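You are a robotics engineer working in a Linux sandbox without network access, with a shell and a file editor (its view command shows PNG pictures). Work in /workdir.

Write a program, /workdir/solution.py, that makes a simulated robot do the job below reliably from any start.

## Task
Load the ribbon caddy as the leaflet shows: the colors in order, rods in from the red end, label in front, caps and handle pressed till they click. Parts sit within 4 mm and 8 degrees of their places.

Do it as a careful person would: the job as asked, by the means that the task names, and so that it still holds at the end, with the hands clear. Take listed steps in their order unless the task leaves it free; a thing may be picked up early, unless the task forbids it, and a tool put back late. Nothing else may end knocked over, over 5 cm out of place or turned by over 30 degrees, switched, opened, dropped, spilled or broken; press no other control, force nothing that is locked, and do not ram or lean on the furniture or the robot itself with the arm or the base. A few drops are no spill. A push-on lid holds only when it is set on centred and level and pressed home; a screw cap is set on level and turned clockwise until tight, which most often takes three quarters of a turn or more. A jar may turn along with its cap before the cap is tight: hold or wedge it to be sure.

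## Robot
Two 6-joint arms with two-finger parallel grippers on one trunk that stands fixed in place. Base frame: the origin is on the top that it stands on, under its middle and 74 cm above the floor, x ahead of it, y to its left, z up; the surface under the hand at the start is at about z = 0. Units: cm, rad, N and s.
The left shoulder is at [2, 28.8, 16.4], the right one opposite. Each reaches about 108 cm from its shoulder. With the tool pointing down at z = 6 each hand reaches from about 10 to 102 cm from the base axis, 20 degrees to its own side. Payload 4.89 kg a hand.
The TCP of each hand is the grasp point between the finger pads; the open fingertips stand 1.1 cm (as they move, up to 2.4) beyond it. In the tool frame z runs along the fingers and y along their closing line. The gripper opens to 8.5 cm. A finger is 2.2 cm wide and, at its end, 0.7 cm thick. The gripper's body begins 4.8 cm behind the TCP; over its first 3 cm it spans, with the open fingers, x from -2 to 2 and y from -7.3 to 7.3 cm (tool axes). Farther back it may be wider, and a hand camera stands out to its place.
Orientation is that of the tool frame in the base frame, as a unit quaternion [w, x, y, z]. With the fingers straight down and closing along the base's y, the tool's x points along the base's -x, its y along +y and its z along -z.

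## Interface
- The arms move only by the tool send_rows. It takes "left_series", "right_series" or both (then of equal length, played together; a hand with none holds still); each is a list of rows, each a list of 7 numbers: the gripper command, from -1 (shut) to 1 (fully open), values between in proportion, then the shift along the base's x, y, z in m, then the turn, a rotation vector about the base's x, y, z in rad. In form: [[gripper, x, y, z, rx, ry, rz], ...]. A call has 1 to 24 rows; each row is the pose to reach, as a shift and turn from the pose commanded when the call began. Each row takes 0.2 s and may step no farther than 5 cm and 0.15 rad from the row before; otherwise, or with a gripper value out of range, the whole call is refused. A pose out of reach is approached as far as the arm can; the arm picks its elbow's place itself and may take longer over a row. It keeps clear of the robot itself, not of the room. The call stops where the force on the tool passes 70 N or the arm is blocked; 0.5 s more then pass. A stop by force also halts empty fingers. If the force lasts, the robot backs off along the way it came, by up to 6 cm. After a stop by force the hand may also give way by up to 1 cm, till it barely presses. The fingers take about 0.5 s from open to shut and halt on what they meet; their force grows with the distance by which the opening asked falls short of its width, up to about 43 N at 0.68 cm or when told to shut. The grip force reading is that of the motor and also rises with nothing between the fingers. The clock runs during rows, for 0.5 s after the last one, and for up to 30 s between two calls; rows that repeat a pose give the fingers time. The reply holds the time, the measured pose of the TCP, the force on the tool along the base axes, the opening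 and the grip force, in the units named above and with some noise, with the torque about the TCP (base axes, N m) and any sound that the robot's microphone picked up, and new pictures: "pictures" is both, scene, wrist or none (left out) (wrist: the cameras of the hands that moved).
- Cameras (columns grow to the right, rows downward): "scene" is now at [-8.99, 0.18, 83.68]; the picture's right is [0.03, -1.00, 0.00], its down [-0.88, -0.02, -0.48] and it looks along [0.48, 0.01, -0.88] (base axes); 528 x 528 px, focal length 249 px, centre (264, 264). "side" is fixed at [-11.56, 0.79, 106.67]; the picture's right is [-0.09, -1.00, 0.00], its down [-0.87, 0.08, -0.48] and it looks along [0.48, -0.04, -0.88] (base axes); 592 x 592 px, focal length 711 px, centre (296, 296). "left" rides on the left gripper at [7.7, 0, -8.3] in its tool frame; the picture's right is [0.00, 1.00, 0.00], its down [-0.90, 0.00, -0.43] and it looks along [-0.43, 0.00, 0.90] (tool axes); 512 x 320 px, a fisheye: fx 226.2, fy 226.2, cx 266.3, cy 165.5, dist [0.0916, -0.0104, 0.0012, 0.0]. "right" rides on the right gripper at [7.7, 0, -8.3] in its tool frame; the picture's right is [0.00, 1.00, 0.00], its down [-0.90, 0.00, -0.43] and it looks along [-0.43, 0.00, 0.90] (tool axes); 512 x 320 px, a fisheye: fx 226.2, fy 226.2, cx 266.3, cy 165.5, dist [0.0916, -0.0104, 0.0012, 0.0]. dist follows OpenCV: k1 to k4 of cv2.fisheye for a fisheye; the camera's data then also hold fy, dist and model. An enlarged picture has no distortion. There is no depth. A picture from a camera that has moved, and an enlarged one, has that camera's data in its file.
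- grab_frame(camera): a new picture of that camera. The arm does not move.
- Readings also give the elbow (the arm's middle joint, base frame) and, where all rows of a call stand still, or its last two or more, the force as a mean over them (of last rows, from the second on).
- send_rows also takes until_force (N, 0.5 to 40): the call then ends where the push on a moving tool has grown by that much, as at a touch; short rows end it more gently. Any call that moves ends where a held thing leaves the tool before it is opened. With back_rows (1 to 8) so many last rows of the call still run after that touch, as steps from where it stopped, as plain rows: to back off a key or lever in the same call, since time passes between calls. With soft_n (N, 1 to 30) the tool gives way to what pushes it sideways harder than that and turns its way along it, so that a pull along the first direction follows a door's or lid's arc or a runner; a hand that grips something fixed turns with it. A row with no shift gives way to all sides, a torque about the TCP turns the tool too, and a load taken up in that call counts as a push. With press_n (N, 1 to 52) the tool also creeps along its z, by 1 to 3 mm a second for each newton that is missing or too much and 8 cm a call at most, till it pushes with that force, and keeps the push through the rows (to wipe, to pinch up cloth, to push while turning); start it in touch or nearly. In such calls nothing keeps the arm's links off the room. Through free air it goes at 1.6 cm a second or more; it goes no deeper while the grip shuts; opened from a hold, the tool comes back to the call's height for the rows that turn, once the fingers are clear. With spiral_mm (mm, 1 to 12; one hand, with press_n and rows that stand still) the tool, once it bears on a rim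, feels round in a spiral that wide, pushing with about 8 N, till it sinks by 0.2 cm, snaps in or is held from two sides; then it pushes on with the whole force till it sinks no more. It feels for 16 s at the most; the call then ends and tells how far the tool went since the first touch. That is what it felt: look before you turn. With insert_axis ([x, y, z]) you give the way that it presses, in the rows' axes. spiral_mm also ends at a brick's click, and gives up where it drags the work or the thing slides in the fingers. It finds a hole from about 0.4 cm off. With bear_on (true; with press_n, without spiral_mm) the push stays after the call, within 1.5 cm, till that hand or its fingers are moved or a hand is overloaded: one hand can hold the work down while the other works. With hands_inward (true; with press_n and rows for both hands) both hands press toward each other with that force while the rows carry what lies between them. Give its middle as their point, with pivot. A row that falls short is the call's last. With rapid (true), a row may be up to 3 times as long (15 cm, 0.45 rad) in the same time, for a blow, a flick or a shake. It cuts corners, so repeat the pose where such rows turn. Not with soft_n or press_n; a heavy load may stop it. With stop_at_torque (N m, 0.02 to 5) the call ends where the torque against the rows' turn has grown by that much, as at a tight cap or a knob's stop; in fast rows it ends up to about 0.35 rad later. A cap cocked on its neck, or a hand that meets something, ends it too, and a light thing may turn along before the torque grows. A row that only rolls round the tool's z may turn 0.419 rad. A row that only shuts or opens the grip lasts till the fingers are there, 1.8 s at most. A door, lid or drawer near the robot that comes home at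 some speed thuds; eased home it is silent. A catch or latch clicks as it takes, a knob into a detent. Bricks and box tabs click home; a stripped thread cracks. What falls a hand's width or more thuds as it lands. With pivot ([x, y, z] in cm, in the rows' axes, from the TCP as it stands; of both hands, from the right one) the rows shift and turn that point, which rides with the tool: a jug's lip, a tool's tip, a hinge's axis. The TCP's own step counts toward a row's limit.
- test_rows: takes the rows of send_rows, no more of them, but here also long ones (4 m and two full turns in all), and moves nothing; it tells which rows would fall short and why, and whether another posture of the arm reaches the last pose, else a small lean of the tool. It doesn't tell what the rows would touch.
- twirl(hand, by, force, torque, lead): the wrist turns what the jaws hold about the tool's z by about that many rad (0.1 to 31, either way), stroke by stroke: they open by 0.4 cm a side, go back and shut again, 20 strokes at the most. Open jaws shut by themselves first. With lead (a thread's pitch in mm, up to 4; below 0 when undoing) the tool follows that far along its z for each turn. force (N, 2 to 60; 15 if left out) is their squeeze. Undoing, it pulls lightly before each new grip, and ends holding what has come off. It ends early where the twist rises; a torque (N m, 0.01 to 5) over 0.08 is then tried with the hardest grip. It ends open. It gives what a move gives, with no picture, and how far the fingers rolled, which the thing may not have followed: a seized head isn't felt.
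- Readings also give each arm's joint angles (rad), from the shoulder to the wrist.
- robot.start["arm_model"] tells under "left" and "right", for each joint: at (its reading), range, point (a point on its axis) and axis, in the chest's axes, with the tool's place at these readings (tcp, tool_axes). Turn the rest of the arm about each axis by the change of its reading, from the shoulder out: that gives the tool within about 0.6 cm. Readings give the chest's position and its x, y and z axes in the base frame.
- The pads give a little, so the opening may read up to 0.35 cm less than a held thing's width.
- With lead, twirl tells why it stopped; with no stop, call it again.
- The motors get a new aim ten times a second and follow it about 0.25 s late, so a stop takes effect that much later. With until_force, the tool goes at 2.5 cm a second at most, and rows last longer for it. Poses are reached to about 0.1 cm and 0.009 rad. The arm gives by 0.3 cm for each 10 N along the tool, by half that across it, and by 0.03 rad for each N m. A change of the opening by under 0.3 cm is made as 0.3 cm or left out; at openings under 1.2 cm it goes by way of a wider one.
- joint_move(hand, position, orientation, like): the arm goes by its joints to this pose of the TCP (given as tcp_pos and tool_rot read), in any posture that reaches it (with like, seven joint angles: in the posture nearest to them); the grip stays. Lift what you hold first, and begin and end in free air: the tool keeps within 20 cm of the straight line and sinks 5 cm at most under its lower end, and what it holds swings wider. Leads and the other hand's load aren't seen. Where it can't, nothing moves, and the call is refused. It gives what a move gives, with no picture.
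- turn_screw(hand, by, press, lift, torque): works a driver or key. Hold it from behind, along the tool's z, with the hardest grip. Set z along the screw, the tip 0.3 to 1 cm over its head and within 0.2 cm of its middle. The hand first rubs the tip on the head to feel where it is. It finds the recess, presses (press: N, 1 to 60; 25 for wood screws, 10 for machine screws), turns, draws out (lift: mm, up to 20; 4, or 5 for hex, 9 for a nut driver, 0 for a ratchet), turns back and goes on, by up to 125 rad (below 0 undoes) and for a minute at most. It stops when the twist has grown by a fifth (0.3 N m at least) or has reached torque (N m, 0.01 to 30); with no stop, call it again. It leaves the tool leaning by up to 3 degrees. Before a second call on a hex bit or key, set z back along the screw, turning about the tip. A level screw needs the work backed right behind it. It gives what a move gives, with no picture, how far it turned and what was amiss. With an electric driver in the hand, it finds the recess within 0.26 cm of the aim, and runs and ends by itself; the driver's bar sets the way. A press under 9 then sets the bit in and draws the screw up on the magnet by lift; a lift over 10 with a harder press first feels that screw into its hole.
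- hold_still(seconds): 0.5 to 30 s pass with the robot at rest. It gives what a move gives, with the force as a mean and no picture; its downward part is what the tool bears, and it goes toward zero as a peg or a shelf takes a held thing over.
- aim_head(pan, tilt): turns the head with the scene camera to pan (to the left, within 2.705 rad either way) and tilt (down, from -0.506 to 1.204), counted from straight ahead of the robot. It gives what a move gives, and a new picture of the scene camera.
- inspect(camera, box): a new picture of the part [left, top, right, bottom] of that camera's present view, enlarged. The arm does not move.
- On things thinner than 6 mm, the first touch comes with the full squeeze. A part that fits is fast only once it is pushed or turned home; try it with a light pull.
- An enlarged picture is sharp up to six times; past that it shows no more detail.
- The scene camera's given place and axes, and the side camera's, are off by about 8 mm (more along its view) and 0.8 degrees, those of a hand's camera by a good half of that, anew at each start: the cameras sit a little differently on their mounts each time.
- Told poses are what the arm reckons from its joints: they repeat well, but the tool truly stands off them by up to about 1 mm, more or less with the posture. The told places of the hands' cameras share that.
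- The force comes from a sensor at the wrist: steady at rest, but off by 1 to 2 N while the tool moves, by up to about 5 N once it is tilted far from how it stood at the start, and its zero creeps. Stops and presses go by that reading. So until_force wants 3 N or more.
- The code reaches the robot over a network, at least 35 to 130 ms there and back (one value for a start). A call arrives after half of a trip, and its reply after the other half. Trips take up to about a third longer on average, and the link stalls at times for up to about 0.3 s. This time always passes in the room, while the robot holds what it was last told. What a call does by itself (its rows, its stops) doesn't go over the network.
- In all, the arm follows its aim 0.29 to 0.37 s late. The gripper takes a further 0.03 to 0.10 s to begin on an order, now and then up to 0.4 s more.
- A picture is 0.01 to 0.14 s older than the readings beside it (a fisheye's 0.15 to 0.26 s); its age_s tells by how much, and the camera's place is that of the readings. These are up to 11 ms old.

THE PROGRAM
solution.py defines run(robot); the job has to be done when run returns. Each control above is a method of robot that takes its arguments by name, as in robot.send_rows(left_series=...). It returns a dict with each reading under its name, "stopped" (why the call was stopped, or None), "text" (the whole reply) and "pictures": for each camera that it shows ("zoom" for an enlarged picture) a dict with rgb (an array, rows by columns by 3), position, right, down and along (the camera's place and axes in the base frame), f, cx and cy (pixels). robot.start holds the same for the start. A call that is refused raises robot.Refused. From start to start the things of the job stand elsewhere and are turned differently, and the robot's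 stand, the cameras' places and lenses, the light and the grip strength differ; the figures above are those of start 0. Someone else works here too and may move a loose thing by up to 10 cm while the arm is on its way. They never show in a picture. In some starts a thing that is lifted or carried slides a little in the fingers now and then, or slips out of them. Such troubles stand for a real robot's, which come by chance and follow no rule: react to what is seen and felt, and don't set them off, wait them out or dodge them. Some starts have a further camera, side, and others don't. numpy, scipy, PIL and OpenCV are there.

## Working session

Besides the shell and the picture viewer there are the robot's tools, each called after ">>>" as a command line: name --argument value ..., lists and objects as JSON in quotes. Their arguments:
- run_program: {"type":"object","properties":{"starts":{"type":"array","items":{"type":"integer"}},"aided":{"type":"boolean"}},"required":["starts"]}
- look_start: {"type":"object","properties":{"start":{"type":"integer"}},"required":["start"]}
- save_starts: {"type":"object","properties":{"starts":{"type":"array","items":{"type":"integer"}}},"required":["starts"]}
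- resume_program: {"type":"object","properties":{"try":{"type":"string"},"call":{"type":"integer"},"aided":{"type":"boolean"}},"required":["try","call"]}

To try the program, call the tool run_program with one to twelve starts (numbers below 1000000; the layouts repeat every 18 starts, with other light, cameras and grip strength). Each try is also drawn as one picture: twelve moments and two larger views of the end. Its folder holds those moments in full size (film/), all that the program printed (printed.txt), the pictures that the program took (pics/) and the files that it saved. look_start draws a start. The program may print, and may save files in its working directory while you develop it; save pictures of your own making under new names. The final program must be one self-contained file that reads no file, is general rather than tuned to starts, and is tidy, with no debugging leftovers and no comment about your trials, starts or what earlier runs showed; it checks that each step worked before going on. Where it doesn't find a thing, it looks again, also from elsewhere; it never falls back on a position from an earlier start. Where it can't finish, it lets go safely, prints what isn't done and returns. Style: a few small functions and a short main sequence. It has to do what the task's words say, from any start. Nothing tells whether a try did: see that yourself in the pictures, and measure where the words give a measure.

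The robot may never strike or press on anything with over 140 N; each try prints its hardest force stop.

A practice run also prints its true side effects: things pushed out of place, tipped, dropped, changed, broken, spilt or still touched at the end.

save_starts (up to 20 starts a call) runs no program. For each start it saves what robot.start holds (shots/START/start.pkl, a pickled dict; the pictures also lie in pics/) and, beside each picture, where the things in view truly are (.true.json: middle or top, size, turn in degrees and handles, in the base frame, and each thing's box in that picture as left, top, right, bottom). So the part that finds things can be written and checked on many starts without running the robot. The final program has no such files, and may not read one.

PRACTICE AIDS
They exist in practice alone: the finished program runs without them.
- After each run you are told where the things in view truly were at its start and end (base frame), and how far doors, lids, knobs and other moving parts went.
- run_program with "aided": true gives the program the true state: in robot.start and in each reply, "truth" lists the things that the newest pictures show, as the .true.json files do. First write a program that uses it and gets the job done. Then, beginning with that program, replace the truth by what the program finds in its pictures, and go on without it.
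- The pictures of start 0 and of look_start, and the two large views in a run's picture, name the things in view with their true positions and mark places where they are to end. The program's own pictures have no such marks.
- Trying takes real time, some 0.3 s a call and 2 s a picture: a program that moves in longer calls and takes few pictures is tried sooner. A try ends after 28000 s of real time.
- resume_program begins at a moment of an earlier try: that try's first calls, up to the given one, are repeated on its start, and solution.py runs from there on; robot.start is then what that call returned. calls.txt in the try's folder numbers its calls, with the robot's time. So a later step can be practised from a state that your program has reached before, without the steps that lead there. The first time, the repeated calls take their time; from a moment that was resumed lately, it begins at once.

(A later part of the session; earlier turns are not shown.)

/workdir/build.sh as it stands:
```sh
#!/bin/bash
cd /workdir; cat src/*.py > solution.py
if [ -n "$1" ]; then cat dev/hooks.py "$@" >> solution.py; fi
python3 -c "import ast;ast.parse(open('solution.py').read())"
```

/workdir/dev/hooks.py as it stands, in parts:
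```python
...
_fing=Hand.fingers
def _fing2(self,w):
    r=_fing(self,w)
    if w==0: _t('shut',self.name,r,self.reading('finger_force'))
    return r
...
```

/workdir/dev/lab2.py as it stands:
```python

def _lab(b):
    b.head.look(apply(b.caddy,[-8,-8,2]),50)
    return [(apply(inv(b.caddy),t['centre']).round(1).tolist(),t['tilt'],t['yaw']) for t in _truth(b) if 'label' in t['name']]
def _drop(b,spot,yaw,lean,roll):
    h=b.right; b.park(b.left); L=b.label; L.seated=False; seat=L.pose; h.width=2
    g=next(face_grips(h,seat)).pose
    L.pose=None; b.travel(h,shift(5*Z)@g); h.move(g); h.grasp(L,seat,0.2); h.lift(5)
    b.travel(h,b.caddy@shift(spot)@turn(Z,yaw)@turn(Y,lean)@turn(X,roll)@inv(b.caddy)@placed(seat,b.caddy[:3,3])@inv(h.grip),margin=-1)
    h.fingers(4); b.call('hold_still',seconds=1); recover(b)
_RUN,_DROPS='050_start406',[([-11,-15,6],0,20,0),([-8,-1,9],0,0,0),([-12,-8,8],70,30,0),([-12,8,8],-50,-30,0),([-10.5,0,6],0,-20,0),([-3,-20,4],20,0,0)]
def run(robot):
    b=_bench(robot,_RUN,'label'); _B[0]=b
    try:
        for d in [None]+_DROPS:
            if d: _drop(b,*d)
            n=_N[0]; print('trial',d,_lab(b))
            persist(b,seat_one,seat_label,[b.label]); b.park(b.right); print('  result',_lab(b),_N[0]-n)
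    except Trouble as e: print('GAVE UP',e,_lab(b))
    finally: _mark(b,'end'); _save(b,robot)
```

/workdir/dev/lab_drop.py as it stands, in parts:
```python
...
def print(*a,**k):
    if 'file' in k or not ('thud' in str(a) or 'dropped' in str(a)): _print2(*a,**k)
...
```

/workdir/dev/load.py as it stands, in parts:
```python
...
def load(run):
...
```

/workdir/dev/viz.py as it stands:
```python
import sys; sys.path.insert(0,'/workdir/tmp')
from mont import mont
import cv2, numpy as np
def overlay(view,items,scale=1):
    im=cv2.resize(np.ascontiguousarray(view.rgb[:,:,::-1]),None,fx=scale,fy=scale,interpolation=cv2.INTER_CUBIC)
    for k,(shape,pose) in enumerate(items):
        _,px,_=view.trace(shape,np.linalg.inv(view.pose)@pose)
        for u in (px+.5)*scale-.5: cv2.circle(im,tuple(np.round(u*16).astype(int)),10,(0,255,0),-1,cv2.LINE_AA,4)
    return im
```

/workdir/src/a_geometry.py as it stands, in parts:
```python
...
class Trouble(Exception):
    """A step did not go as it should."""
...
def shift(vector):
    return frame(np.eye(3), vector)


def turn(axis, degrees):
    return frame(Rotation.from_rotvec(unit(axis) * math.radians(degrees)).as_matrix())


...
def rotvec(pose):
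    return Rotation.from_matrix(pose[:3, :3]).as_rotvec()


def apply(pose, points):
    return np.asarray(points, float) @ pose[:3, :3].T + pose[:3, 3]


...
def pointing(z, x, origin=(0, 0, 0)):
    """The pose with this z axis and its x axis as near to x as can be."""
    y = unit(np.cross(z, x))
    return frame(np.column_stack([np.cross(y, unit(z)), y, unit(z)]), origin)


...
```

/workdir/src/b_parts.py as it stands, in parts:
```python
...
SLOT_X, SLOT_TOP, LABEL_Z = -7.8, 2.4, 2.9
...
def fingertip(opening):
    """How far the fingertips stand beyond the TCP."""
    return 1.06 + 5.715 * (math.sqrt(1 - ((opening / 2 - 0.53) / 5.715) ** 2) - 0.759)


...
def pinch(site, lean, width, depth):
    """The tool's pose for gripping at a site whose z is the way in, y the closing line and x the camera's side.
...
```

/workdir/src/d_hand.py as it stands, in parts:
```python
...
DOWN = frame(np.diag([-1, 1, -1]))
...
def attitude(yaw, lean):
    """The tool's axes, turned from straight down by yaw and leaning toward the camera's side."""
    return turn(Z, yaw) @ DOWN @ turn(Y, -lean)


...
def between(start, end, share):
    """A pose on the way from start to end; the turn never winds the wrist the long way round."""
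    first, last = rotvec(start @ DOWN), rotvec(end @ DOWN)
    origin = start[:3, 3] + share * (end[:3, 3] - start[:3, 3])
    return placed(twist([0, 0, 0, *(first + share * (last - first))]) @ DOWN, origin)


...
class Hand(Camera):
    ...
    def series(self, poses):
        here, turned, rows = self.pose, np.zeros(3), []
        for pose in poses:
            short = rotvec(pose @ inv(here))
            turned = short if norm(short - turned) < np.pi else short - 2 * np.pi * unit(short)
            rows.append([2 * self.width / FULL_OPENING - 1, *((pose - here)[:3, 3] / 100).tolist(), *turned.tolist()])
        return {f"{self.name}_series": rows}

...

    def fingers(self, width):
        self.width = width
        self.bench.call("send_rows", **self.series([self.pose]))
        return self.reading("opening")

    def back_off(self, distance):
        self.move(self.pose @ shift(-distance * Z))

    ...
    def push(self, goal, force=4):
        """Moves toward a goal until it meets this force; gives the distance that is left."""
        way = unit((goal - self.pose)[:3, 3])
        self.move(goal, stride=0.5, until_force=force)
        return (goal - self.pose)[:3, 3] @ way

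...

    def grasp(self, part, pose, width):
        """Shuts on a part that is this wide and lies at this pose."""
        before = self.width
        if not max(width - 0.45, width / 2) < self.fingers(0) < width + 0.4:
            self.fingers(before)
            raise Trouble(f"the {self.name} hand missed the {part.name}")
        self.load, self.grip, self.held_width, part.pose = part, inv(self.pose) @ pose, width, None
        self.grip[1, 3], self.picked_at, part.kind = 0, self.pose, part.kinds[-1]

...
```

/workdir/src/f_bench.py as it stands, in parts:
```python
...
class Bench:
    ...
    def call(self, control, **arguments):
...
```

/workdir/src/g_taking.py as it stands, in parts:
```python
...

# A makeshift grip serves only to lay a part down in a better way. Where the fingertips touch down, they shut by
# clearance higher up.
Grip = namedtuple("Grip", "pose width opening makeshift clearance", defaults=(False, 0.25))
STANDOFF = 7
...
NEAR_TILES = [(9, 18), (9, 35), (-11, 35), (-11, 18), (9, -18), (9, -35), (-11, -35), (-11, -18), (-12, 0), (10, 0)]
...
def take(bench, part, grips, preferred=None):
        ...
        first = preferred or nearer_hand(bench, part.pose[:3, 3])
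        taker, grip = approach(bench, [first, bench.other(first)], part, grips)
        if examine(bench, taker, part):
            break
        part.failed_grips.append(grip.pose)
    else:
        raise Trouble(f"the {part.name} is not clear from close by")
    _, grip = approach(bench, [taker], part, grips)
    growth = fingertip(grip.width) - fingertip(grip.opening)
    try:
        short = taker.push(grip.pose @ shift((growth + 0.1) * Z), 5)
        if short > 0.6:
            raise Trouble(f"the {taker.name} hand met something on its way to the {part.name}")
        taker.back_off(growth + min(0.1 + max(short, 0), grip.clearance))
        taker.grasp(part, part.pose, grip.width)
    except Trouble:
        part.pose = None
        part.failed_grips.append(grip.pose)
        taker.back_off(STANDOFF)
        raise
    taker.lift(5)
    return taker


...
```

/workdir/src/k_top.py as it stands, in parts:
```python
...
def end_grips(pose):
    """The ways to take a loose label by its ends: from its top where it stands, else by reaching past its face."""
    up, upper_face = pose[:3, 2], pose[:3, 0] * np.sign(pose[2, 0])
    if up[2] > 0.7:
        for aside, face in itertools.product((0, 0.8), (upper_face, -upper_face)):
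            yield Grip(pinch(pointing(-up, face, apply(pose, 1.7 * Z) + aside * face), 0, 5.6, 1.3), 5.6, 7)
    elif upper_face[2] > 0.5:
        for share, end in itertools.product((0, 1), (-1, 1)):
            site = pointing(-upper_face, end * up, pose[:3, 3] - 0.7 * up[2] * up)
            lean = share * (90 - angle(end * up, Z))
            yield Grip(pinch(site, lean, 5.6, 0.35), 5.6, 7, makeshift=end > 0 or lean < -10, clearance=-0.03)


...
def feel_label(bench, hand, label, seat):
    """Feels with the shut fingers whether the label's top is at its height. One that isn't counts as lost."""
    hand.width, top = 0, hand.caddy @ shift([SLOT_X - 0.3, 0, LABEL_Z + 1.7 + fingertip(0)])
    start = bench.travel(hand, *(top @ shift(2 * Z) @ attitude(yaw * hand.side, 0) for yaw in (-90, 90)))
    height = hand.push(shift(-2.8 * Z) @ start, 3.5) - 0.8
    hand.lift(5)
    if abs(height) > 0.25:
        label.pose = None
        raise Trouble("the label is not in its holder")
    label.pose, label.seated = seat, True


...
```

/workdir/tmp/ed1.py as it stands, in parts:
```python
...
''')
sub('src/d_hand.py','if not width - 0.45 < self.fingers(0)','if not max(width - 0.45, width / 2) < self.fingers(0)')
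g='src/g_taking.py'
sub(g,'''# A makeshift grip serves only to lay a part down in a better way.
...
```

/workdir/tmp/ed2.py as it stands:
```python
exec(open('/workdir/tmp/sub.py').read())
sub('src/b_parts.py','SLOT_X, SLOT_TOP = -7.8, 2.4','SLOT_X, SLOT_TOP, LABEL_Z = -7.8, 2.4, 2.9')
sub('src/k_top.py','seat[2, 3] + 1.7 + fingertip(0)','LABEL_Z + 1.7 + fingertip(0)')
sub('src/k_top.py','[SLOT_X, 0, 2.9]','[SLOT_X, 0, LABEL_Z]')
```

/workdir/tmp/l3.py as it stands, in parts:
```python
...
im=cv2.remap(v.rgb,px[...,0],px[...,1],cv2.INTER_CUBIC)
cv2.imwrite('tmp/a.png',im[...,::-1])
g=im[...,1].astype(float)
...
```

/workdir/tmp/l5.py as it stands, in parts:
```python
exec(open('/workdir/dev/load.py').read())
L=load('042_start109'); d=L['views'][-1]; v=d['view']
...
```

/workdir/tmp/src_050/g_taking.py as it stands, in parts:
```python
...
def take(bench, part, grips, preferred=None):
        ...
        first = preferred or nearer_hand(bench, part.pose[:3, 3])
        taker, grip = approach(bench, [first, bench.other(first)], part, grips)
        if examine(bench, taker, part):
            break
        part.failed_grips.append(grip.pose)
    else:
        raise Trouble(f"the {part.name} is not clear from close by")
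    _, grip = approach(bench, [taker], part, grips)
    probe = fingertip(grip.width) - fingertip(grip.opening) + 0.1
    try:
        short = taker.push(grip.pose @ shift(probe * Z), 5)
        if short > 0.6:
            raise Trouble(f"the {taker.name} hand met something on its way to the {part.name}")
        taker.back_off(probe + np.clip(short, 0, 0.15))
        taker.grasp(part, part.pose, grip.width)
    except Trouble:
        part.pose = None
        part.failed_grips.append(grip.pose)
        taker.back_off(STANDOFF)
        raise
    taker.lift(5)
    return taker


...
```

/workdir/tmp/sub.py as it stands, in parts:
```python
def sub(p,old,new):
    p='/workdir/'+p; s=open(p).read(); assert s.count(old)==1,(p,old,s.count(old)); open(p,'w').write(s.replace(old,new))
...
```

```bash
cd /workdir && cut -c1-150 runs/054_start406/trace.txt | grep -v "caddy 0\." | head -60; export OMP_NUM_THREADS=1 OPENBLAS_NUM_THREADS=1; cat > tmp/l6.py <<'EOF'
exec(open('/workdir/dev/load.py').read())
L=load(sys.argv[1]); ims=[]
lo,hi=int(sys.argv[2]),int(sys.argv[3])
for d in L['views']:
    if d['cam']=='scene' or not lo<=d['call']<=hi: continue
    T=[(x['centre'],x['tilt'],x['yaw']) for x in d['truth'] or [] if 'label' in x['name']]
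    if d['tag']=='regard' and abs(d['point'][2]-4)<.5: continue
    print(d['call'],d['tag'],d['cam'],T)
    im=cv2.resize(d['rgb'][...,::-1],(300,300),interpolation=cv2.INTER_AREA).copy(); cv2.putText(im,'%d %s'%(d['call'],d['tag']),(3,15),0,.5,(0,255,0),1); ims.append(im)
while len(ims)%5: ims.append(ims[0]*0)
cv2.imwrite('tmp/a.png',np.vstack([np.hstack(ims[k:k+5]) for k in range(0,len(ims),5)]))
EOF
python3 tmp/l6.py 054_start406 0 800
```

```text
[633] trial None [([-13.3, -17.5, 1.7], 121, -90.0)]
[633] == label call 633 t 1076
[644] push right take left -0.01 F [ 1.4  0.4 -0.9]
[646] shut right 0.0 22.4
[648] Trying again: the right hand missed the label.
[674] push right take left -0.02 F [ 1.1  0.6 -0.5]
[676] shut right 5.59 27.7
[680] push right put_down left 4.10 F [ 0.7  0.5 -0.7]
[690] push right take left 0.38 F [1.3 0.7 0.4]
[692] shut right 5.59 27.2
[693]   [693] stopped stopped in row 3 (right hand): the held thing left the tool; the commanded pose is now the measured one
[694] shut right 0.0 22.4
[695] Trying again: the right hand was stopped: stopped in row 3 (right hand): the held thing left the tool; the commanded pose is now the measured on
[718] push right take left 0.57 F [2.6 0.  4.5]
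[720] shut right 5.59 27.4
[726] load right moved [-0.04  0.   -0.18] [ 0.65 -1.36 -0.09] at [-0.06  0.    1.79]
[729] push left pass_on left -0.01 F [-2.6  0.6 -0.5]
[730] shut left 0.18 21.7
[738]   [738] stopped stopped in row 3 (left hand): it sank and bears again, or is held from two sides; the commanded pose is now the measured one
[743] push left feel_label left 0.20 F [-0.4  0.7  1.2]
[744] Trying again: the label is not in its holder.
[761] Trying again: there is no free way to grip the label.
[848] Trying again: the label is not clear from close by.
[891] Trying again: the label is not clear from close by.
[901] GAVE UP a step failed six times [([-7.8, 0.1, 2.8], 0, 90.0)]
[901] == end call 901 t 1824
641 examine right [([21.2, -15.2, 1.8], 121, -90.0)]
666 regard right [([21.2, -15.2, 1.8], 121, -90.0)]
670 examine right [([21.2, -15.2, 1.8], 121, -90.0)]
687 examine right [([43.5, -21.9, 0.9], 90, 179.0)]
712 regard right [([42.8, -21.6, 0.9], 90, 178.0)]
715 examine right [([42.8, -21.6, 0.9], 90, 178.0)]
726 check_load right [([36.6, -19.9, 12.2], 43, 179.0)]
761 regard right [([27.1, 2.3, 2.9], 0, 90.0)]
778 regard right [([27.1, 2.3, 2.9], 0, 90.0)]
781 regard right [([27.1, 2.3, 2.9], 0, 90.0)]
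785 regard right [([27.1, 2.3, 2.9], 0, 90.0)]
788 regard right [([27.1, 2.3, 2.9], 0, 90.0)]
791 regard right [([27.1, 2.3, 2.9], 0, 90.0)]
794 regard right [([27.1, 2.3, 2.9], 0, 90.0)]
799 regard right [([27.1, 2.3, 2.9], 0, 90.0)]
```

View /workdir/tmp/a.png

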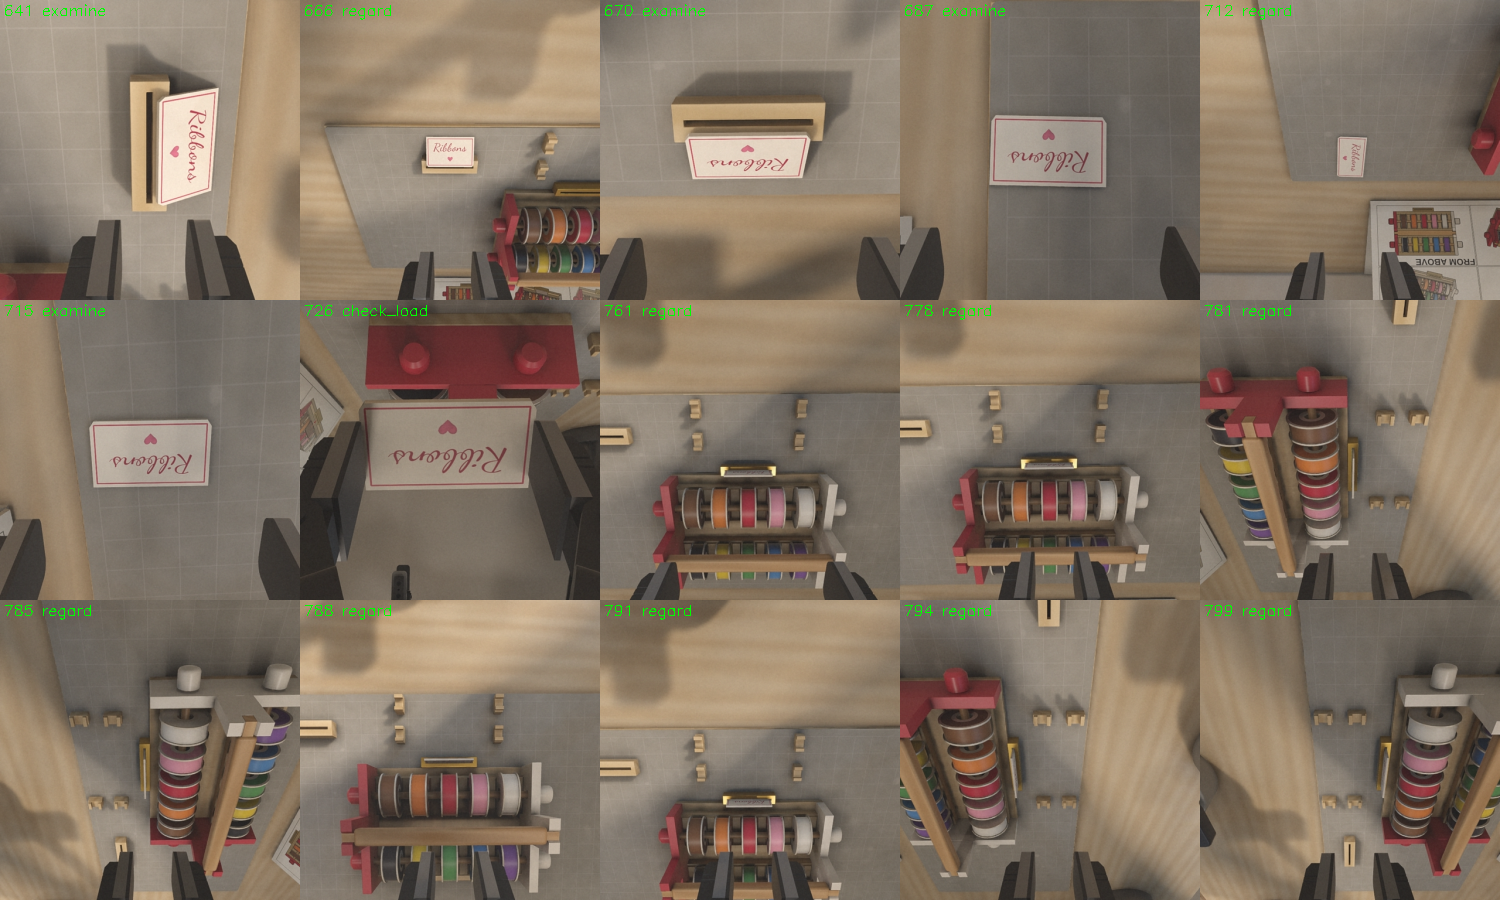

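```bash
cd /workdir && python3 - <<'EOF'
exec(open('/workdir/tmp/sub.py').read())
g='src/g_taking.py'
sub(g,'''# A makeshift grip serves only to lay a part down in a better way. Where the fingertips touch down, they shut by
# clearance higher up.
Grip = namedtuple("Grip", "pose width opening makeshift clearance", defaults=(False, 0.25))''','''# A makeshift grip serves only to lay a part down in a better way. In a skimming one the fingertips stay on the mat.
Grip = namedtuple("Grip", "pose width opening makeshift skimming", defaults=(False, False))''')
between(g,'    growth = fingertip(grip.width)','    except Trouble:\n        part.pose = None','''    probe = fingertip(grip.width) - fingertip(grip.opening) + 0.1
    try:
        short = taker.push(grip.pose @ shift(probe * Z), 5)
        if short > 0.6:
            raise Trouble(f"the {taker.name} hand met something on its way to the {part.name}")
        if grip.skimming:
            taker.grasp(part, part.pose, grip.width, press_n=3)
        else:
            taker.back_off(probe + np.clip(short, 0, 0.15))
            taker.grasp(part, part.pose, grip.width)
''')
d='src/d_hand.py'
sub(d,'''    def fingers(self, width):
        self.width = width
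        self.bench.call("send_rows", **self.series([self.pose]))''','''    def fingers(self, width, **options):
        self.width = width
        self.bench.call("send_rows", **self.series([self.pose]), **options)''')
sub(d,'def grasp(self, part, pose, width):','def grasp(self, part, pose, width, **options):')
sub(d,'< self.fingers(0) < width + 0.4','< self.fingers(0, **options) < width + 0.4')
k='src/k_top.py'
sub(k,'pinch(site, lean, 5.6, 0.35), 5.6, 7, makeshift=end > 0 or lean < -10, clearance=-0.03)','pinch(site, lean, 5.6, 0.25), 5.6, 6.6, makeshift=end > 0 or lean < -10, skimming=True)')
sub(k,'[SLOT_X - 0.3, 0,','[SLOT_X - 0.2, 0,')
sub(k,'attitude(yaw * hand.side, 0) for yaw in (-90, 90)))','attitude(yaw * hand.side, 0) for yaw in (0, -25, 25)))')
EOF
cat >> dev/lab2.py <<'EOF'
FAR_TILES=[]; NEAR_TILES=[(-11,18),(-11,-18),(-12,0)]
EOF
./build.sh dev/lab2.py
```

```text
(no output)
```

>>> resume_program --try "050_start406" --call 662 --aided true

```text
start 406: the program crashed; ended at 1152 s after 42 calls; force stops 0; side effects: none; picture: runs/055_start406/film.png
truly, at the start (base frame, cm): purple satin reel middle [35.8, -15.3, 1.7], turned -110.0 degrees; blue satin reel middle [31.6, 20.7, 1.7], turned -56.0 degrees; green satin reel middle [27.1, -28.2, 1.7], turned 32.0 degrees; yellow satin reel middle [39.6, 23.5, 1.7], turned 90.0 degrees; black satin reel middle [44.9, -16.4, 1.7], turned -9.0 degrees; white satin reel middle [31.0, 36.3, 1.3], turned 82.0 degrees; pink satin reel middle [48.1, -24.4, 1.4], turned 125.0 degrees; red satin reel middle [41.8, 34.9, 1.6], turned 7.0 degrees; orange satin reel middle [16.5, -16.0, 1.3], turned 120.0 degrees; brown satin reel middle [18.0, 31.1, 1.6], turned -49.0 degrees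; red headed rod middle [23.6, 2.1, 2.4], turned -180.0 degrees; red headed rod middle [20.0, 2.1, 2.4], turned -180.0 degrees; caddy label middle [23.0, -15.2, 2.8], turned -90.0 degrees; white rod cap middle [23.6, 15.9, 1.6], turned -91.0 degrees; white rod cap middle [23.0, 21.8, 1.6], turned -90.0 degrees; caddy handle middle [44.7, 2.3, 1.5], turned -90.0 degrees
truly, at the end (base frame, cm): purple satin reel middle [38.3, 8.9, 4.6], turned 180.0 degrees; blue satin reel middle [38.3, 5.6, 4.6], turned 0.0 degrees; green satin reel middle [38.3, 2.2, 4.6], turned 0.0 degrees; yellow satin reel middle [38.3, -1.0, 4.6], turned 0.0 degrees; black satin reel middle [38.3, -4.3, 4.6], turned 0.0 degrees; white satin reel middle [30.7, 8.9, 4.6], turned 0.0 degrees; pink satin reel middle [30.7, 5.6, 4.6], turned 180.0 degrees; red satin reel middle [30.7, 2.3, 4.6], turned 0.0 degrees; orange satin reel middle [30.7, -1.0, 4.6], turned 180.0 degrees; brown satin reel middle [30.7, -4.3, 4.6], turned 180.0 degrees; red headed rod middle [38.4, 2.1, 4.5], turned 180.0 degrees; red headed rod middle [30.7, 2.1, 4.5], turned 180.0 degrees; caddy label middle [21.2, -15.2, 1.8], turned -90.0 degrees; white rod cap middle [38.4, 13.1, 4.5], turned 180.0 degrees; white rod cap middle [30.7, 13.1, 4.5], turned 180.0 degrees; caddy handle middle [34.5, 2.3, 10.7], turned 90.0 degrees
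 [633] trial None [([-13.3, -17.5, 1.7], 121, -90.0)]
label [648] Trying again: the right hand missed the label.
Traceback (most recent call last):
  File "solution.py", line 1883, in run
    persist(b,seat_one,seat_label,[b.label]); b.park(b.right); print('  result',_lab(b),_N[0]-n)
    ~~~~~~~^^^^^^^^^^^^^^^^^^^^^^^^^^^^^^^^^
  File "solution.py", line 1847, in persist
    _mark(b,(a[1][0].name+(str(sum(p.seated for p in a[1])) if len(a[1])>1 else '')) if a else 'stock'); return _persist(b,step,*a)
                                                                                                                ~~~~~~~~^^^^^^^^^^^
  File "solution.py", line 1740, in persist
    return step(bench, *arguments)
  File "solution.py", line 1720, in seat_one
    step(bench, part)
    ~~~~^^^^^^^^^^^^^
  File "solution.py", line 1675, in seat_label
    hand = take_label(bench, label)
  File "solution.py", line 1649, in take_label
    hand = take(bench, label, grips, bench.right)
  File "solution.py", line 1154, in take
    taker.grasp(part, part.pose, grip.width, press_n=3)
    ~~~~~~~~~~~^^^^^^^^^^^^^^^^^^^^^^^^^^^^^^^^^^^^^^^^
  File "solution.py", line 682, in grasp
    if not max(width - 0.45, width / 2) < self.fingers(0, **options) < width + 0.4:
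                                          ~~~~~~~~~~~~^^^^^^^^^^^^^^
TypeError: _fing2() got an unexpected keyword argument 'press_n'
```

```bash
cd /workdir && sed -i 's/def _fing2(self,w):/def _fing2(self,w,**k):/; s/r=_fing(self,w)$/r=_fing(self,w,**k)/' dev/hooks.py && sed -i "s/_B\[0\]=b$/_B[0]=b; b.label.pose=None/" dev/lab2.py && sed -i "s/self.reading('finger_force'))$/self.reading('finger_force'),self.reading('wrist_force'),'%.2f'%self.pose[2,3])/" dev/hooks.py && ./build.sh dev/lab2.py; grep -n "_fing" dev/hooks.py
```

```text
49:_fing=Hand.fingers
50:def _fing2(self,w,**k):
51:    r=_fing(self,w,**k)
54:Hand.fingers=_fing2
```

>>> resume_program --try "050_start406" --call 662 --aided true

```text
start 406: the program ran to its end; ended at 1570 s after 272 calls; force stops 0; side effects: none; picture: runs/056_start406/film.png
truly, at the start (base frame, cm): purple satin reel middle [35.8, -15.3, 1.7], turned -110.0 degrees; blue satin reel middle [31.6, 20.7, 1.7], turned -56.0 degrees; green satin reel middle [27.1, -28.2, 1.7], turned 32.0 degrees; yellow satin reel middle [39.6, 23.5, 1.7], turned 90.0 degrees; black satin reel middle [44.9, -16.4, 1.7], turned -9.0 degrees; white satin reel middle [31.0, 36.3, 1.3], turned 82.0 degrees; pink satin reel middle [48.1, -24.4, 1.4], turned 125.0 degrees; red satin reel middle [41.8, 34.9, 1.6], turned 7.0 degrees; orange satin reel middle [16.5, -16.0, 1.3], turned 120.0 degrees; brown satin reel middle [18.0, 31.1, 1.6], turned -49.0 degrees; red headed rod middle [23.6, 2.1, 2.4], turned -180.0 degrees; red headed rod middle [20.0, 2.1, 2.4], turned -180.0 degrees; caddy label middle [23.0, -15.2, 2.8], turned -90.0 degrees; white rod cap middle [23.6, 15.9, 1.6], turned -91.0 degrees;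 white rod cap middle [23.0, 21.8, 1.6], turned -90.0 degrees; caddy handle middle [44.7, 2.3, 1.5], turned -90.0 degrees
truly, at the end (base frame, cm): purple satin reel middle [38.5, 8.8, 4.6], turned -180.0 degrees; blue satin reel middle [38.5, 5.6, 4.6], turned 0.0 degrees; green satin reel middle [38.5, 2.2, 4.6], turned 0.0 degrees; yellow satin reel middle [38.5, -1.1, 4.6], turned 0.0 degrees; black satin reel middle [38.5, -4.4, 4.6], turned 0.0 degrees; white satin reel middle [30.9, 8.8, 4.6], turned 0.0 degrees; pink satin reel middle [30.9, 5.6, 4.6], turned -180.0 degrees; red satin reel middle [30.9, 2.2, 4.6], turned 0.0 degrees; orange satin reel middle [30.9, -1.1, 4.6], turned -180.0 degrees; brown satin reel middle [30.9, -4.4, 4.6], turned -180.0 degrees; red headed rod middle [38.5, 2.0, 4.5], turned -180.0 degrees; red headed rod middle [30.9, 2.0, 4.5], turned -180.0 degrees; caddy label middle [27.6, 1.2, 3.9], turned -90.0 degrees; white rod cap middle [38.5, 13.0, 4.5], turned -180.0 degrees; white rod cap middle [30.9, 13.0, 4.5], turned -180.0 degrees; caddy handle middle [34.7, 2.2, 10.7], turned 90.0 degrees
 [633] trial None [([-13.3, -17.5, 1.7], 121, -90.0)]
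label [670]   [670] stopped stopped in row 3 (left hand): it sank and bears again, or is held from two sides; the commanded pose is now the measured one
label [679]   result [([-7.6, 0.0, 2.8], 0, -90.0)] 47
label [702] trial ([-11, -15, 6], 0, 20, 0) [([-11.1, -15.1, 3.7], 22, -92.0)]
label [727]   [727] stopped stopped in row 3 (right hand): it sank and bears again, or is held from two sides; the commanded pose is now the measured one
label [736]   result [([-7.8, 0.1, 2.8], 0, -90.0)] 35
label [759] trial ([-8, -1, 9], 0, 0, 0) [([-7.1, -1.0, 3.8], 30, -90.0)]
label [774] Trying again: the right hand met something on its way to the label.
label [798] Trying again: the right hand met something on its way to the label.
label [822] Trying again: the right hand met something on its way to the label.
label [846] Trying again: the right hand met something on its way to the label.
label [870] Trying again: the right hand met something on its way to the label.
label [894] Trying again: the right hand met something on its way to the label.
label [904] GAVE UP a step failed six times [([-7.1, -1.0, 3.8], 30, -90.0)]
```

```bash
cd /workdir && cut -c1-150 runs/056_start406/trace.txt | grep -v "caddy 0\.\|Trying\|stopped" | head -60; export OMP_NUM_THREADS=1 OPENBLAS_NUM_THREADS=1; python3 tmp/l6.py 056_start406 0 830
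```

```text
[633] trial None [([-13.3, -17.5, 1.7], 121, -90.0)]
[633] == label call 633 t 1076
[650] push right take left 0.00 F [ 1.5  0.6 -0.5]
[651] shut right 5.59 28.0 [0.6, 0.4, 2.6] 3.14
[657] load right moved [-0.03 -0.02 -0.08] [ 0.58  0.61 -0.35] at [ 0.95 -0.02  1.34]
[660] push left pass_on left 0.00 F [-1.8  0.4 -1.1]
[661] shut left 0.18 22.0 [-3.0, 0.3, -1.2] 17.86
[675] push left feel_label left 0.76 F [-1.7  0.7  1. ]
[679]   result [([-7.6, 0.0, 2.8], 0, -90.0)] 47
[685] shut right 0.18 22.2 [2.2, 0.1, 9.4] 5.81
[691] shut right 0.0 22.6 [1.6, -0.7, -1.5] 8.87
[702] trial ([-11, -15, 6], 0, 20, 0) [([-11.1, -15.1, 3.7], 22, -92.0)]
[702] == label call 702 t 1212
[717] push right take left 0.05 F [ 0.7 -1.2 -1.3]
[719] shut right 5.59 27.5 [1.0, -0.6, -1.9] 6.05
[725] load right moved [-0.05 -0.06 -0.05] [ 0.03  0.22 -0.22] at [-0.04 -0.06  2.43]
[732] push right feel_label left 0.68 F [1.1 1.  0.9]
[736]   result [([-7.8, 0.1, 2.8], 0, -90.0)] 35
[742] shut right 0.18 21.8 [-0.5, -1.2, 11.5] 5.88
[748] shut right 0.0 22.6 [0.8, 0.9, -1.0] 11.93
[759] trial ([-8, -1, 9], 0, 0, 0) [([-7.1, -1.0, 3.8], 30, -90.0)]
[759] == label call 759 t 1310
[773] push right take left 3.26 F [-0.8 -2.4 -0.5]
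[797] push right take left 3.29 F [-1.2 -2.2 -0.2]
[821] push right take left 3.22 F [-1.1 -2.5  0. ]
[845] push right take left 3.23 F [ 1.2 -1.9 -1.7]
[869] push right take left 3.28 F [ 0.8 -1.9 -1.7]
[893] push right take left 3.06 F [ 1.  -1.7 -2.1]
[904] GAVE UP a step failed six times [([-7.1, -1.0, 3.8], 30, -90.0)]
[904] == end call 904 t 1570
642 regard right [([21.2, -15.2, 1.8], 121, -90.0)]
647 examine right [([21.2, -15.2, 1.8], 121, -90.0)]
657 check_load right [([36.6, -19.9, 16.6], 62, 180.0)]
711 regard right [([23.7, -12.9, 3.8], 22, -92.0)]
714 examine right [([23.7, -12.9, 3.8], 22, -92.0)]
725 check_load right [([26.9, 2.1, 7.0], 1, -90.0)]
767 regard right [([27.6, 1.2, 3.9], 30, -90.0)]
770 examine right [([27.6, 1.2, 3.9], 30, -90.0)]
791 regard right [([27.6, 1.2, 3.9], 30, -90.0)]
794 examine right [([27.6, 1.2, 3.9], 30, -90.0)]
815 regard right [([27.6, 1.2, 3.9], 30, -90.0)]
818 examine right [([27.6, 1.2, 3.9], 30, -90.0)]
```

View /workdir/tmp/a.png

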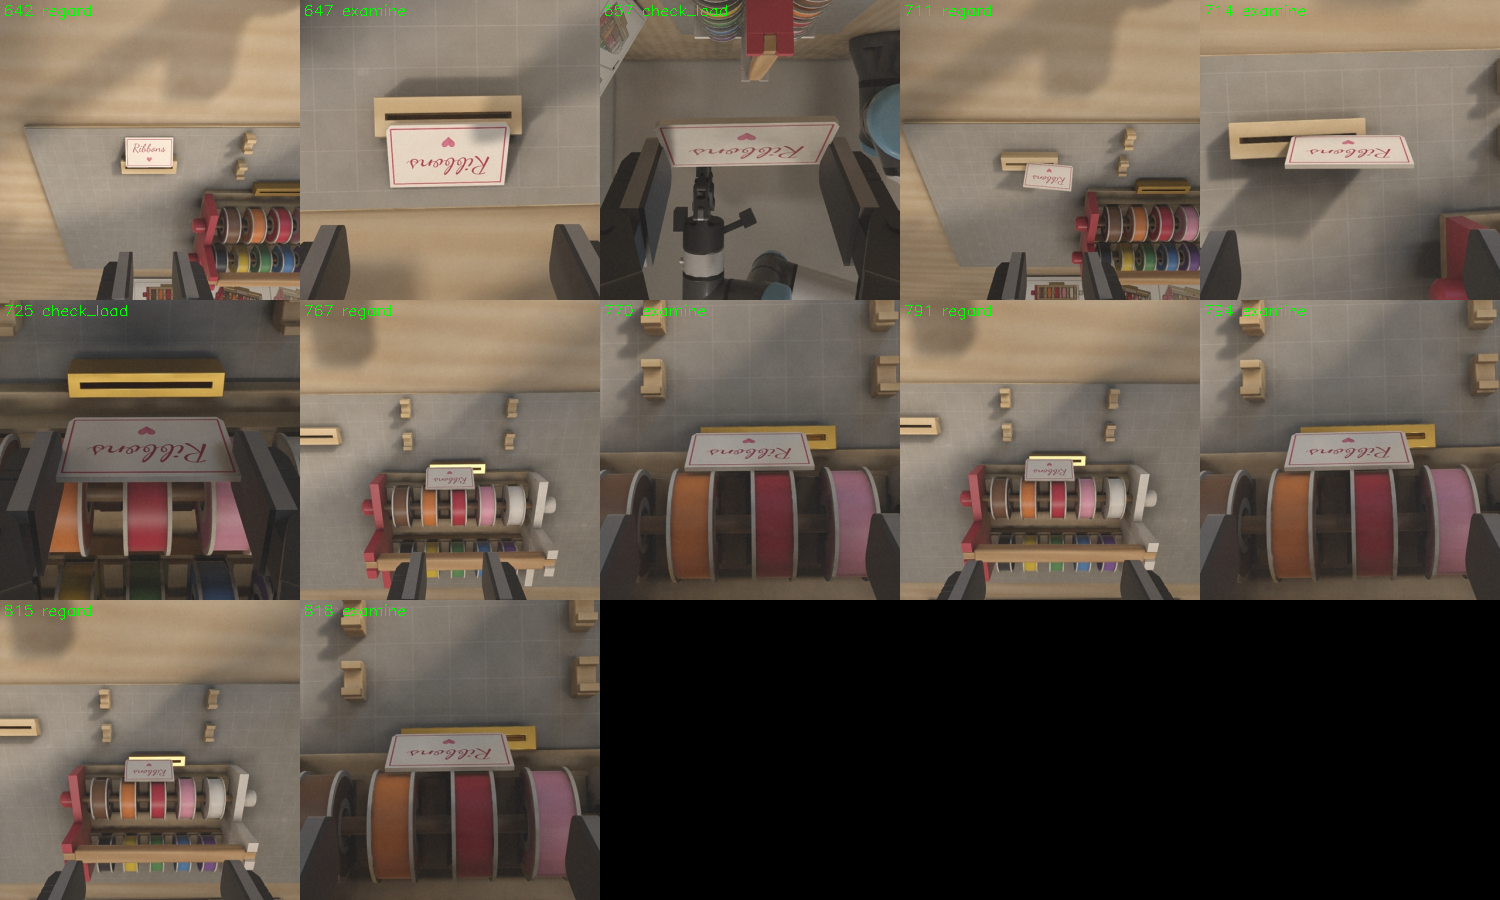

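```bash
cd /workdir && python3 - <<'EOF'
exec(open('/workdir/tmp/sub.py').read())
k='src/k_top.py'
sub(k,'''        for aside, face in itertools.product((0, 0.8), (upper_face, -upper_face)):
            yield Grip(pinch(pointing(-up, face, apply(pose, 1.7 * Z) + aside * face), 0, 5.6, 1.3), 5.6, 7)
''','''        top = pointing(-up, upper_face, apply(pose, 1.7 * Z))
        for site, yaw in itertools.product((top, top @ turn(Y, -22) @ shift(1.15 * X)), (0, 180)):
            yield Grip(pinch(site @ turn(Z, yaw), 0, 5.6, 1.3), 5.6, 6.6)
''')
sub('dev/lab2.py',"[([-11,-15,6],0,20,0),([-8,-1,9],0,0,0),([-12,-8,8],70,30,0),([-12,8,8],-50,-30,0),([-10.5,0,6],0,-20,0),([-3,-20,4],20,0,0)]","[([-8,-1,9],0,0,0),([-12,-8,8],70,30,0),([-10.5,0,6],0,-20,0)]")
EOF
./build.sh dev/lab2.py
```

```text
(no output)
```

>>> resume_program --try "050_start406" --call 662 --aided true

```text
start 406: the program ran to its end; ended at 1296 s after 42 calls; force stops 0; side effects: none; picture: runs/057_start406/film.png
truly, at the start (base frame, cm): purple satin reel middle [35.8, -15.3, 1.7], turned -110.0 degrees; blue satin reel middle [31.6, 20.7, 1.7], turned -56.0 degrees; green satin reel middle [27.1, -28.2, 1.7], turned 32.0 degrees; yellow satin reel middle [39.6, 23.5, 1.7], turned 90.0 degrees; black satin reel middle [44.9, -16.4, 1.7], turned -9.0 degrees; white satin reel middle [31.0, 36.3, 1.3], turned 82.0 degrees; pink satin reel middle [48.1, -24.4, 1.4], turned 125.0 degrees; red satin reel middle [41.8, 34.9, 1.6], turned 7.0 degrees; orange satin reel middle [16.5, -16.0, 1.3], turned 120.0 degrees; brown satin reel middle [18.0, 31.1, 1.6], turned -49.0 degrees; red headed rod middle [23.6, 2.1, 2.4], turned -180.0 degrees; red headed rod middle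 [20.0, 2.1, 2.4], turned -180.0 degrees; caddy label middle [23.0, -15.2, 2.8], turned -90.0 degrees; white rod cap middle [23.6, 15.9, 1.6], turned -91.0 degrees; white rod cap middle [23.0, 21.8, 1.6], turned -90.0 degrees; caddy handle middle [44.7, 2.3, 1.5], turned -90.0 degrees
truly, at the end (base frame, cm): purple satin reel middle [38.3, 8.9, 4.6], turned 180.0 degrees; blue satin reel middle [38.3, 5.6, 4.6], turned 0.0 degrees; green satin reel middle [38.3, 2.2, 4.6], turned 0.0 degrees; yellow satin reel middle [38.3, -1.0, 4.6], turned 0.0 degrees; black satin reel middle [38.3, -4.3, 4.6], turned 0.0 degrees; white satin reel middle [30.7, 8.9, 4.6], turned 0.0 degrees; pink satin reel middle [30.7, 5.6, 4.6], turned 180.0 degrees; red satin reel middle [30.7, 2.3, 4.6], turned 0.0 degrees; orange satin reel middle [30.7, -1.0, 4.6], turned 180.0 degrees; brown satin reel middle [30.7, -4.3, 4.6], turned 180.0 degrees; red headed rod middle [38.4, 2.1, 4.5], turned 180.0 degrees; red headed rod middle [30.7, 2.1, 4.5], turned 180.0 degrees; caddy label middle [21.2, -15.2, 1.8], turned -90.0 degrees; white rod cap middle [38.4, 13.1, 4.5], turned 180.0 degrees; white rod cap middle [30.7, 13.1, 4.5], turned 180.0 degrees; caddy handle middle [34.5, 2.3, 10.7], turned 90.0 degrees
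 [633] trial None [([-13.3, -17.5, 1.7], 121, -90.0)]
label [651] Trying again: the right hand was stopped: it fell short.
label [655] Trying again: the right hand finds no free way.
label [659] Trying again: the right hand finds no free way.
label [663] Trying again: the right hand finds no free way.
label [667] Trying again: the right hand finds no free way.
label [671] Trying again: the right hand finds no free way.
label [674] GAVE UP a step failed six times [([-13.3, -17.5, 1.7], 121, -90.0)]
```

```bash
cd /workdir && cut -c1-150 runs/057_start406/trace.txt | head -30; tail -n +662 runs/057_start406/calls.txt | cut -c1-260 | head -24; export OMP_NUM_THREADS=1 OPENBLAS_NUM_THREADS=1; python3 tmp/l6.py 057_start406 0 830;
```

```text
[633] trial None [([-13.3, -17.5, 1.7], 121, -90.0)]
[633] == label call 633 t 1076
[638] caddy 0.74 [ 0.02 -0.02  0.  ] -0.01
[651] Trying again: the right hand was stopped: it fell short.
[655] Trying again: the right hand finds no free way.
[659] Trying again: the right hand finds no free way.
[663] Trying again: the right hand finds no free way.
[667] Trying again: the right hand finds no free way.
[671] Trying again: the right hand finds no free way.
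[674] GAVE UP a step failed six times [([-13.3, -17.5, 1.7], 121, -90.0)]
[674] == end call 674 t 1280
662 1076.1 s inspect
663 1076.2 s inspect
664 1076.3 s test_rows
665 1078.2 s send_rows
666 1078.2 s test_rows
667 1080.3 s send_rows
668 1080.3 s inspect
669 1080.7 s test_rows
670 1085.5 s send_rows
671 1087.0 s send_rows
672 1087.0 s inspect
673 1095.0 s test_rows
674 1100.3 s send_rows
675 1105.1 s send_rows
676 1106.4 s send_rows
677 1106.4 s inspect
678 1110.1 s test_rows
679 1112.7 s send_rows
680 1114.4 s send_rows
681 1115.6 s send_rows
682 1115.7 s test_rows
683 1117.7 s send_rows
684 1133.3 s test_rows
685 1135.1 s send_rows
642 regard right [([21.2, -15.2, 1.8], 121, -90.0)]
647 examine right [([21.2, -15.2, 1.8], 121, -90.0)]
```

```bash
cd /workdir && export OMP_NUM_THREADS=1 OPENBLAS_NUM_THREADS=1; cat > tmp/l7.py <<'EOF'
exec(open('/workdir/dev/load.py').read())
L=load(sys.argv[1])
print(np.array(L['start']['arm_model']['right']['range']).T)
for t in L['tests'][:6]: print(t['call'],t['hand'],t['q'],t['pose'][:3,3],rotvec(t['pose']@DOWN),t['text'][:400])
for d in L['views']: print(d['call'],d['tag'],d['tools']['right'][:3,3],np.degrees(rotvec(d['tools']['right']@DOWN)))
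EOF
python3 tmp/l7.py 057_start406; python3 tmp/l7.py 056_start406 | head -16; ls runs/057_start406; tail -n 22 runs/057_start406/calls.txt | tr '\n' ';'
```

```text
[[-2.967 -1.658  0.     0.035 -1.152 -2.967 -3.054]
 [ 2.967  1.955  0.     2.862  4.765  2.967  3.054]]
633 _lab [35.99  2.29 23.03] [0.    0.115 0.344]
638 regard [35.99  2.28 23.03] [ 0.     0.115 -0.115]
642 regard [ 15.78 -15.14  23.58] [ -0.346 -19.697   0.   ]
647 examine [ 17.47 -15.01   9.39] [-38.121   0.719 175.681]
674 _lab [ 20.03 -14.94  16.88] [   0.308   -0.923 -147.839]
[[-2.967 -1.658  0.     0.035 -1.152 -2.967 -3.054]
 [ 2.967  1.955  0.     2.862  4.765  2.967  3.054]]
633 _lab [35.99  2.29 23.03] [0.    0.115 0.344]
638 regard [35.99  2.28 23.03] [ 0.     0.115 -0.115]
642 regard [ 15.8  -15.14  23.63] [ -0.23  -19.697   0.   ]
647 examine [ 17.61 -14.71   9.59] [-35.917   3.592 175.993]
657 check_load [ 36.56 -20.57  18.18] [ 46.934 -46.801  81.043]
679 _lab [ 42.52 -32.74  24.16] [-0.115 -0.115  0.115]
699 regard [35.97  2.4  22.97] [ 0.     0.115 -0.115]
702 _lab [ 42.76 -32.77  24.2 ] [ 0.229 -0.344  0.458]
707 regard [36.12  2.21 23.01] [-0.229  0.115 -0.229]
711 regard [ 16.19 -12.67  23.6 ] [  0.    -19.923   0.23 ]
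714 examine [ 27.16 -13.98  12.44] [ 6.339 21.09  -1.037]
725 check_load [26.92  2.14  9.49] [0.115 0.344 0.115]
736 _lab [ 42.75 -32.79  24.16] [-0.115  0.     0.229]
756 regard [36.05  2.29 23.01] [ 0.458 -0.115 -0.115]
calls.txt
film
film.png
log.pkl
pics
printed.txt
solution.py
trace.txt
683 1117.7 s send_rows;684 1133.3 s test_rows;685 1135.1 s send_rows;686 1149.0 s test_rows;687 1150.9 s send_rows;688 1164.8 s test_rows;689 1166.7 s send_rows;690 1178.8 s test_rows;691 1180.7 s send_rows;692 1195.8 s test_rows;693 1197.6 s send_rows;694 1210.5 s test_rows;695 1212.3 s send_rows;696 1226.5 s test_rows;697 1228.4 s send_rows;698 1241.9 s test_rows;699 1243.7 s send_rows;700 1258.6 s test_rows;701 1260.4 s send_rows;702 1277.8 s test_rows;703 1279.6 s send_rows;704 1296.2 s inspect;
```

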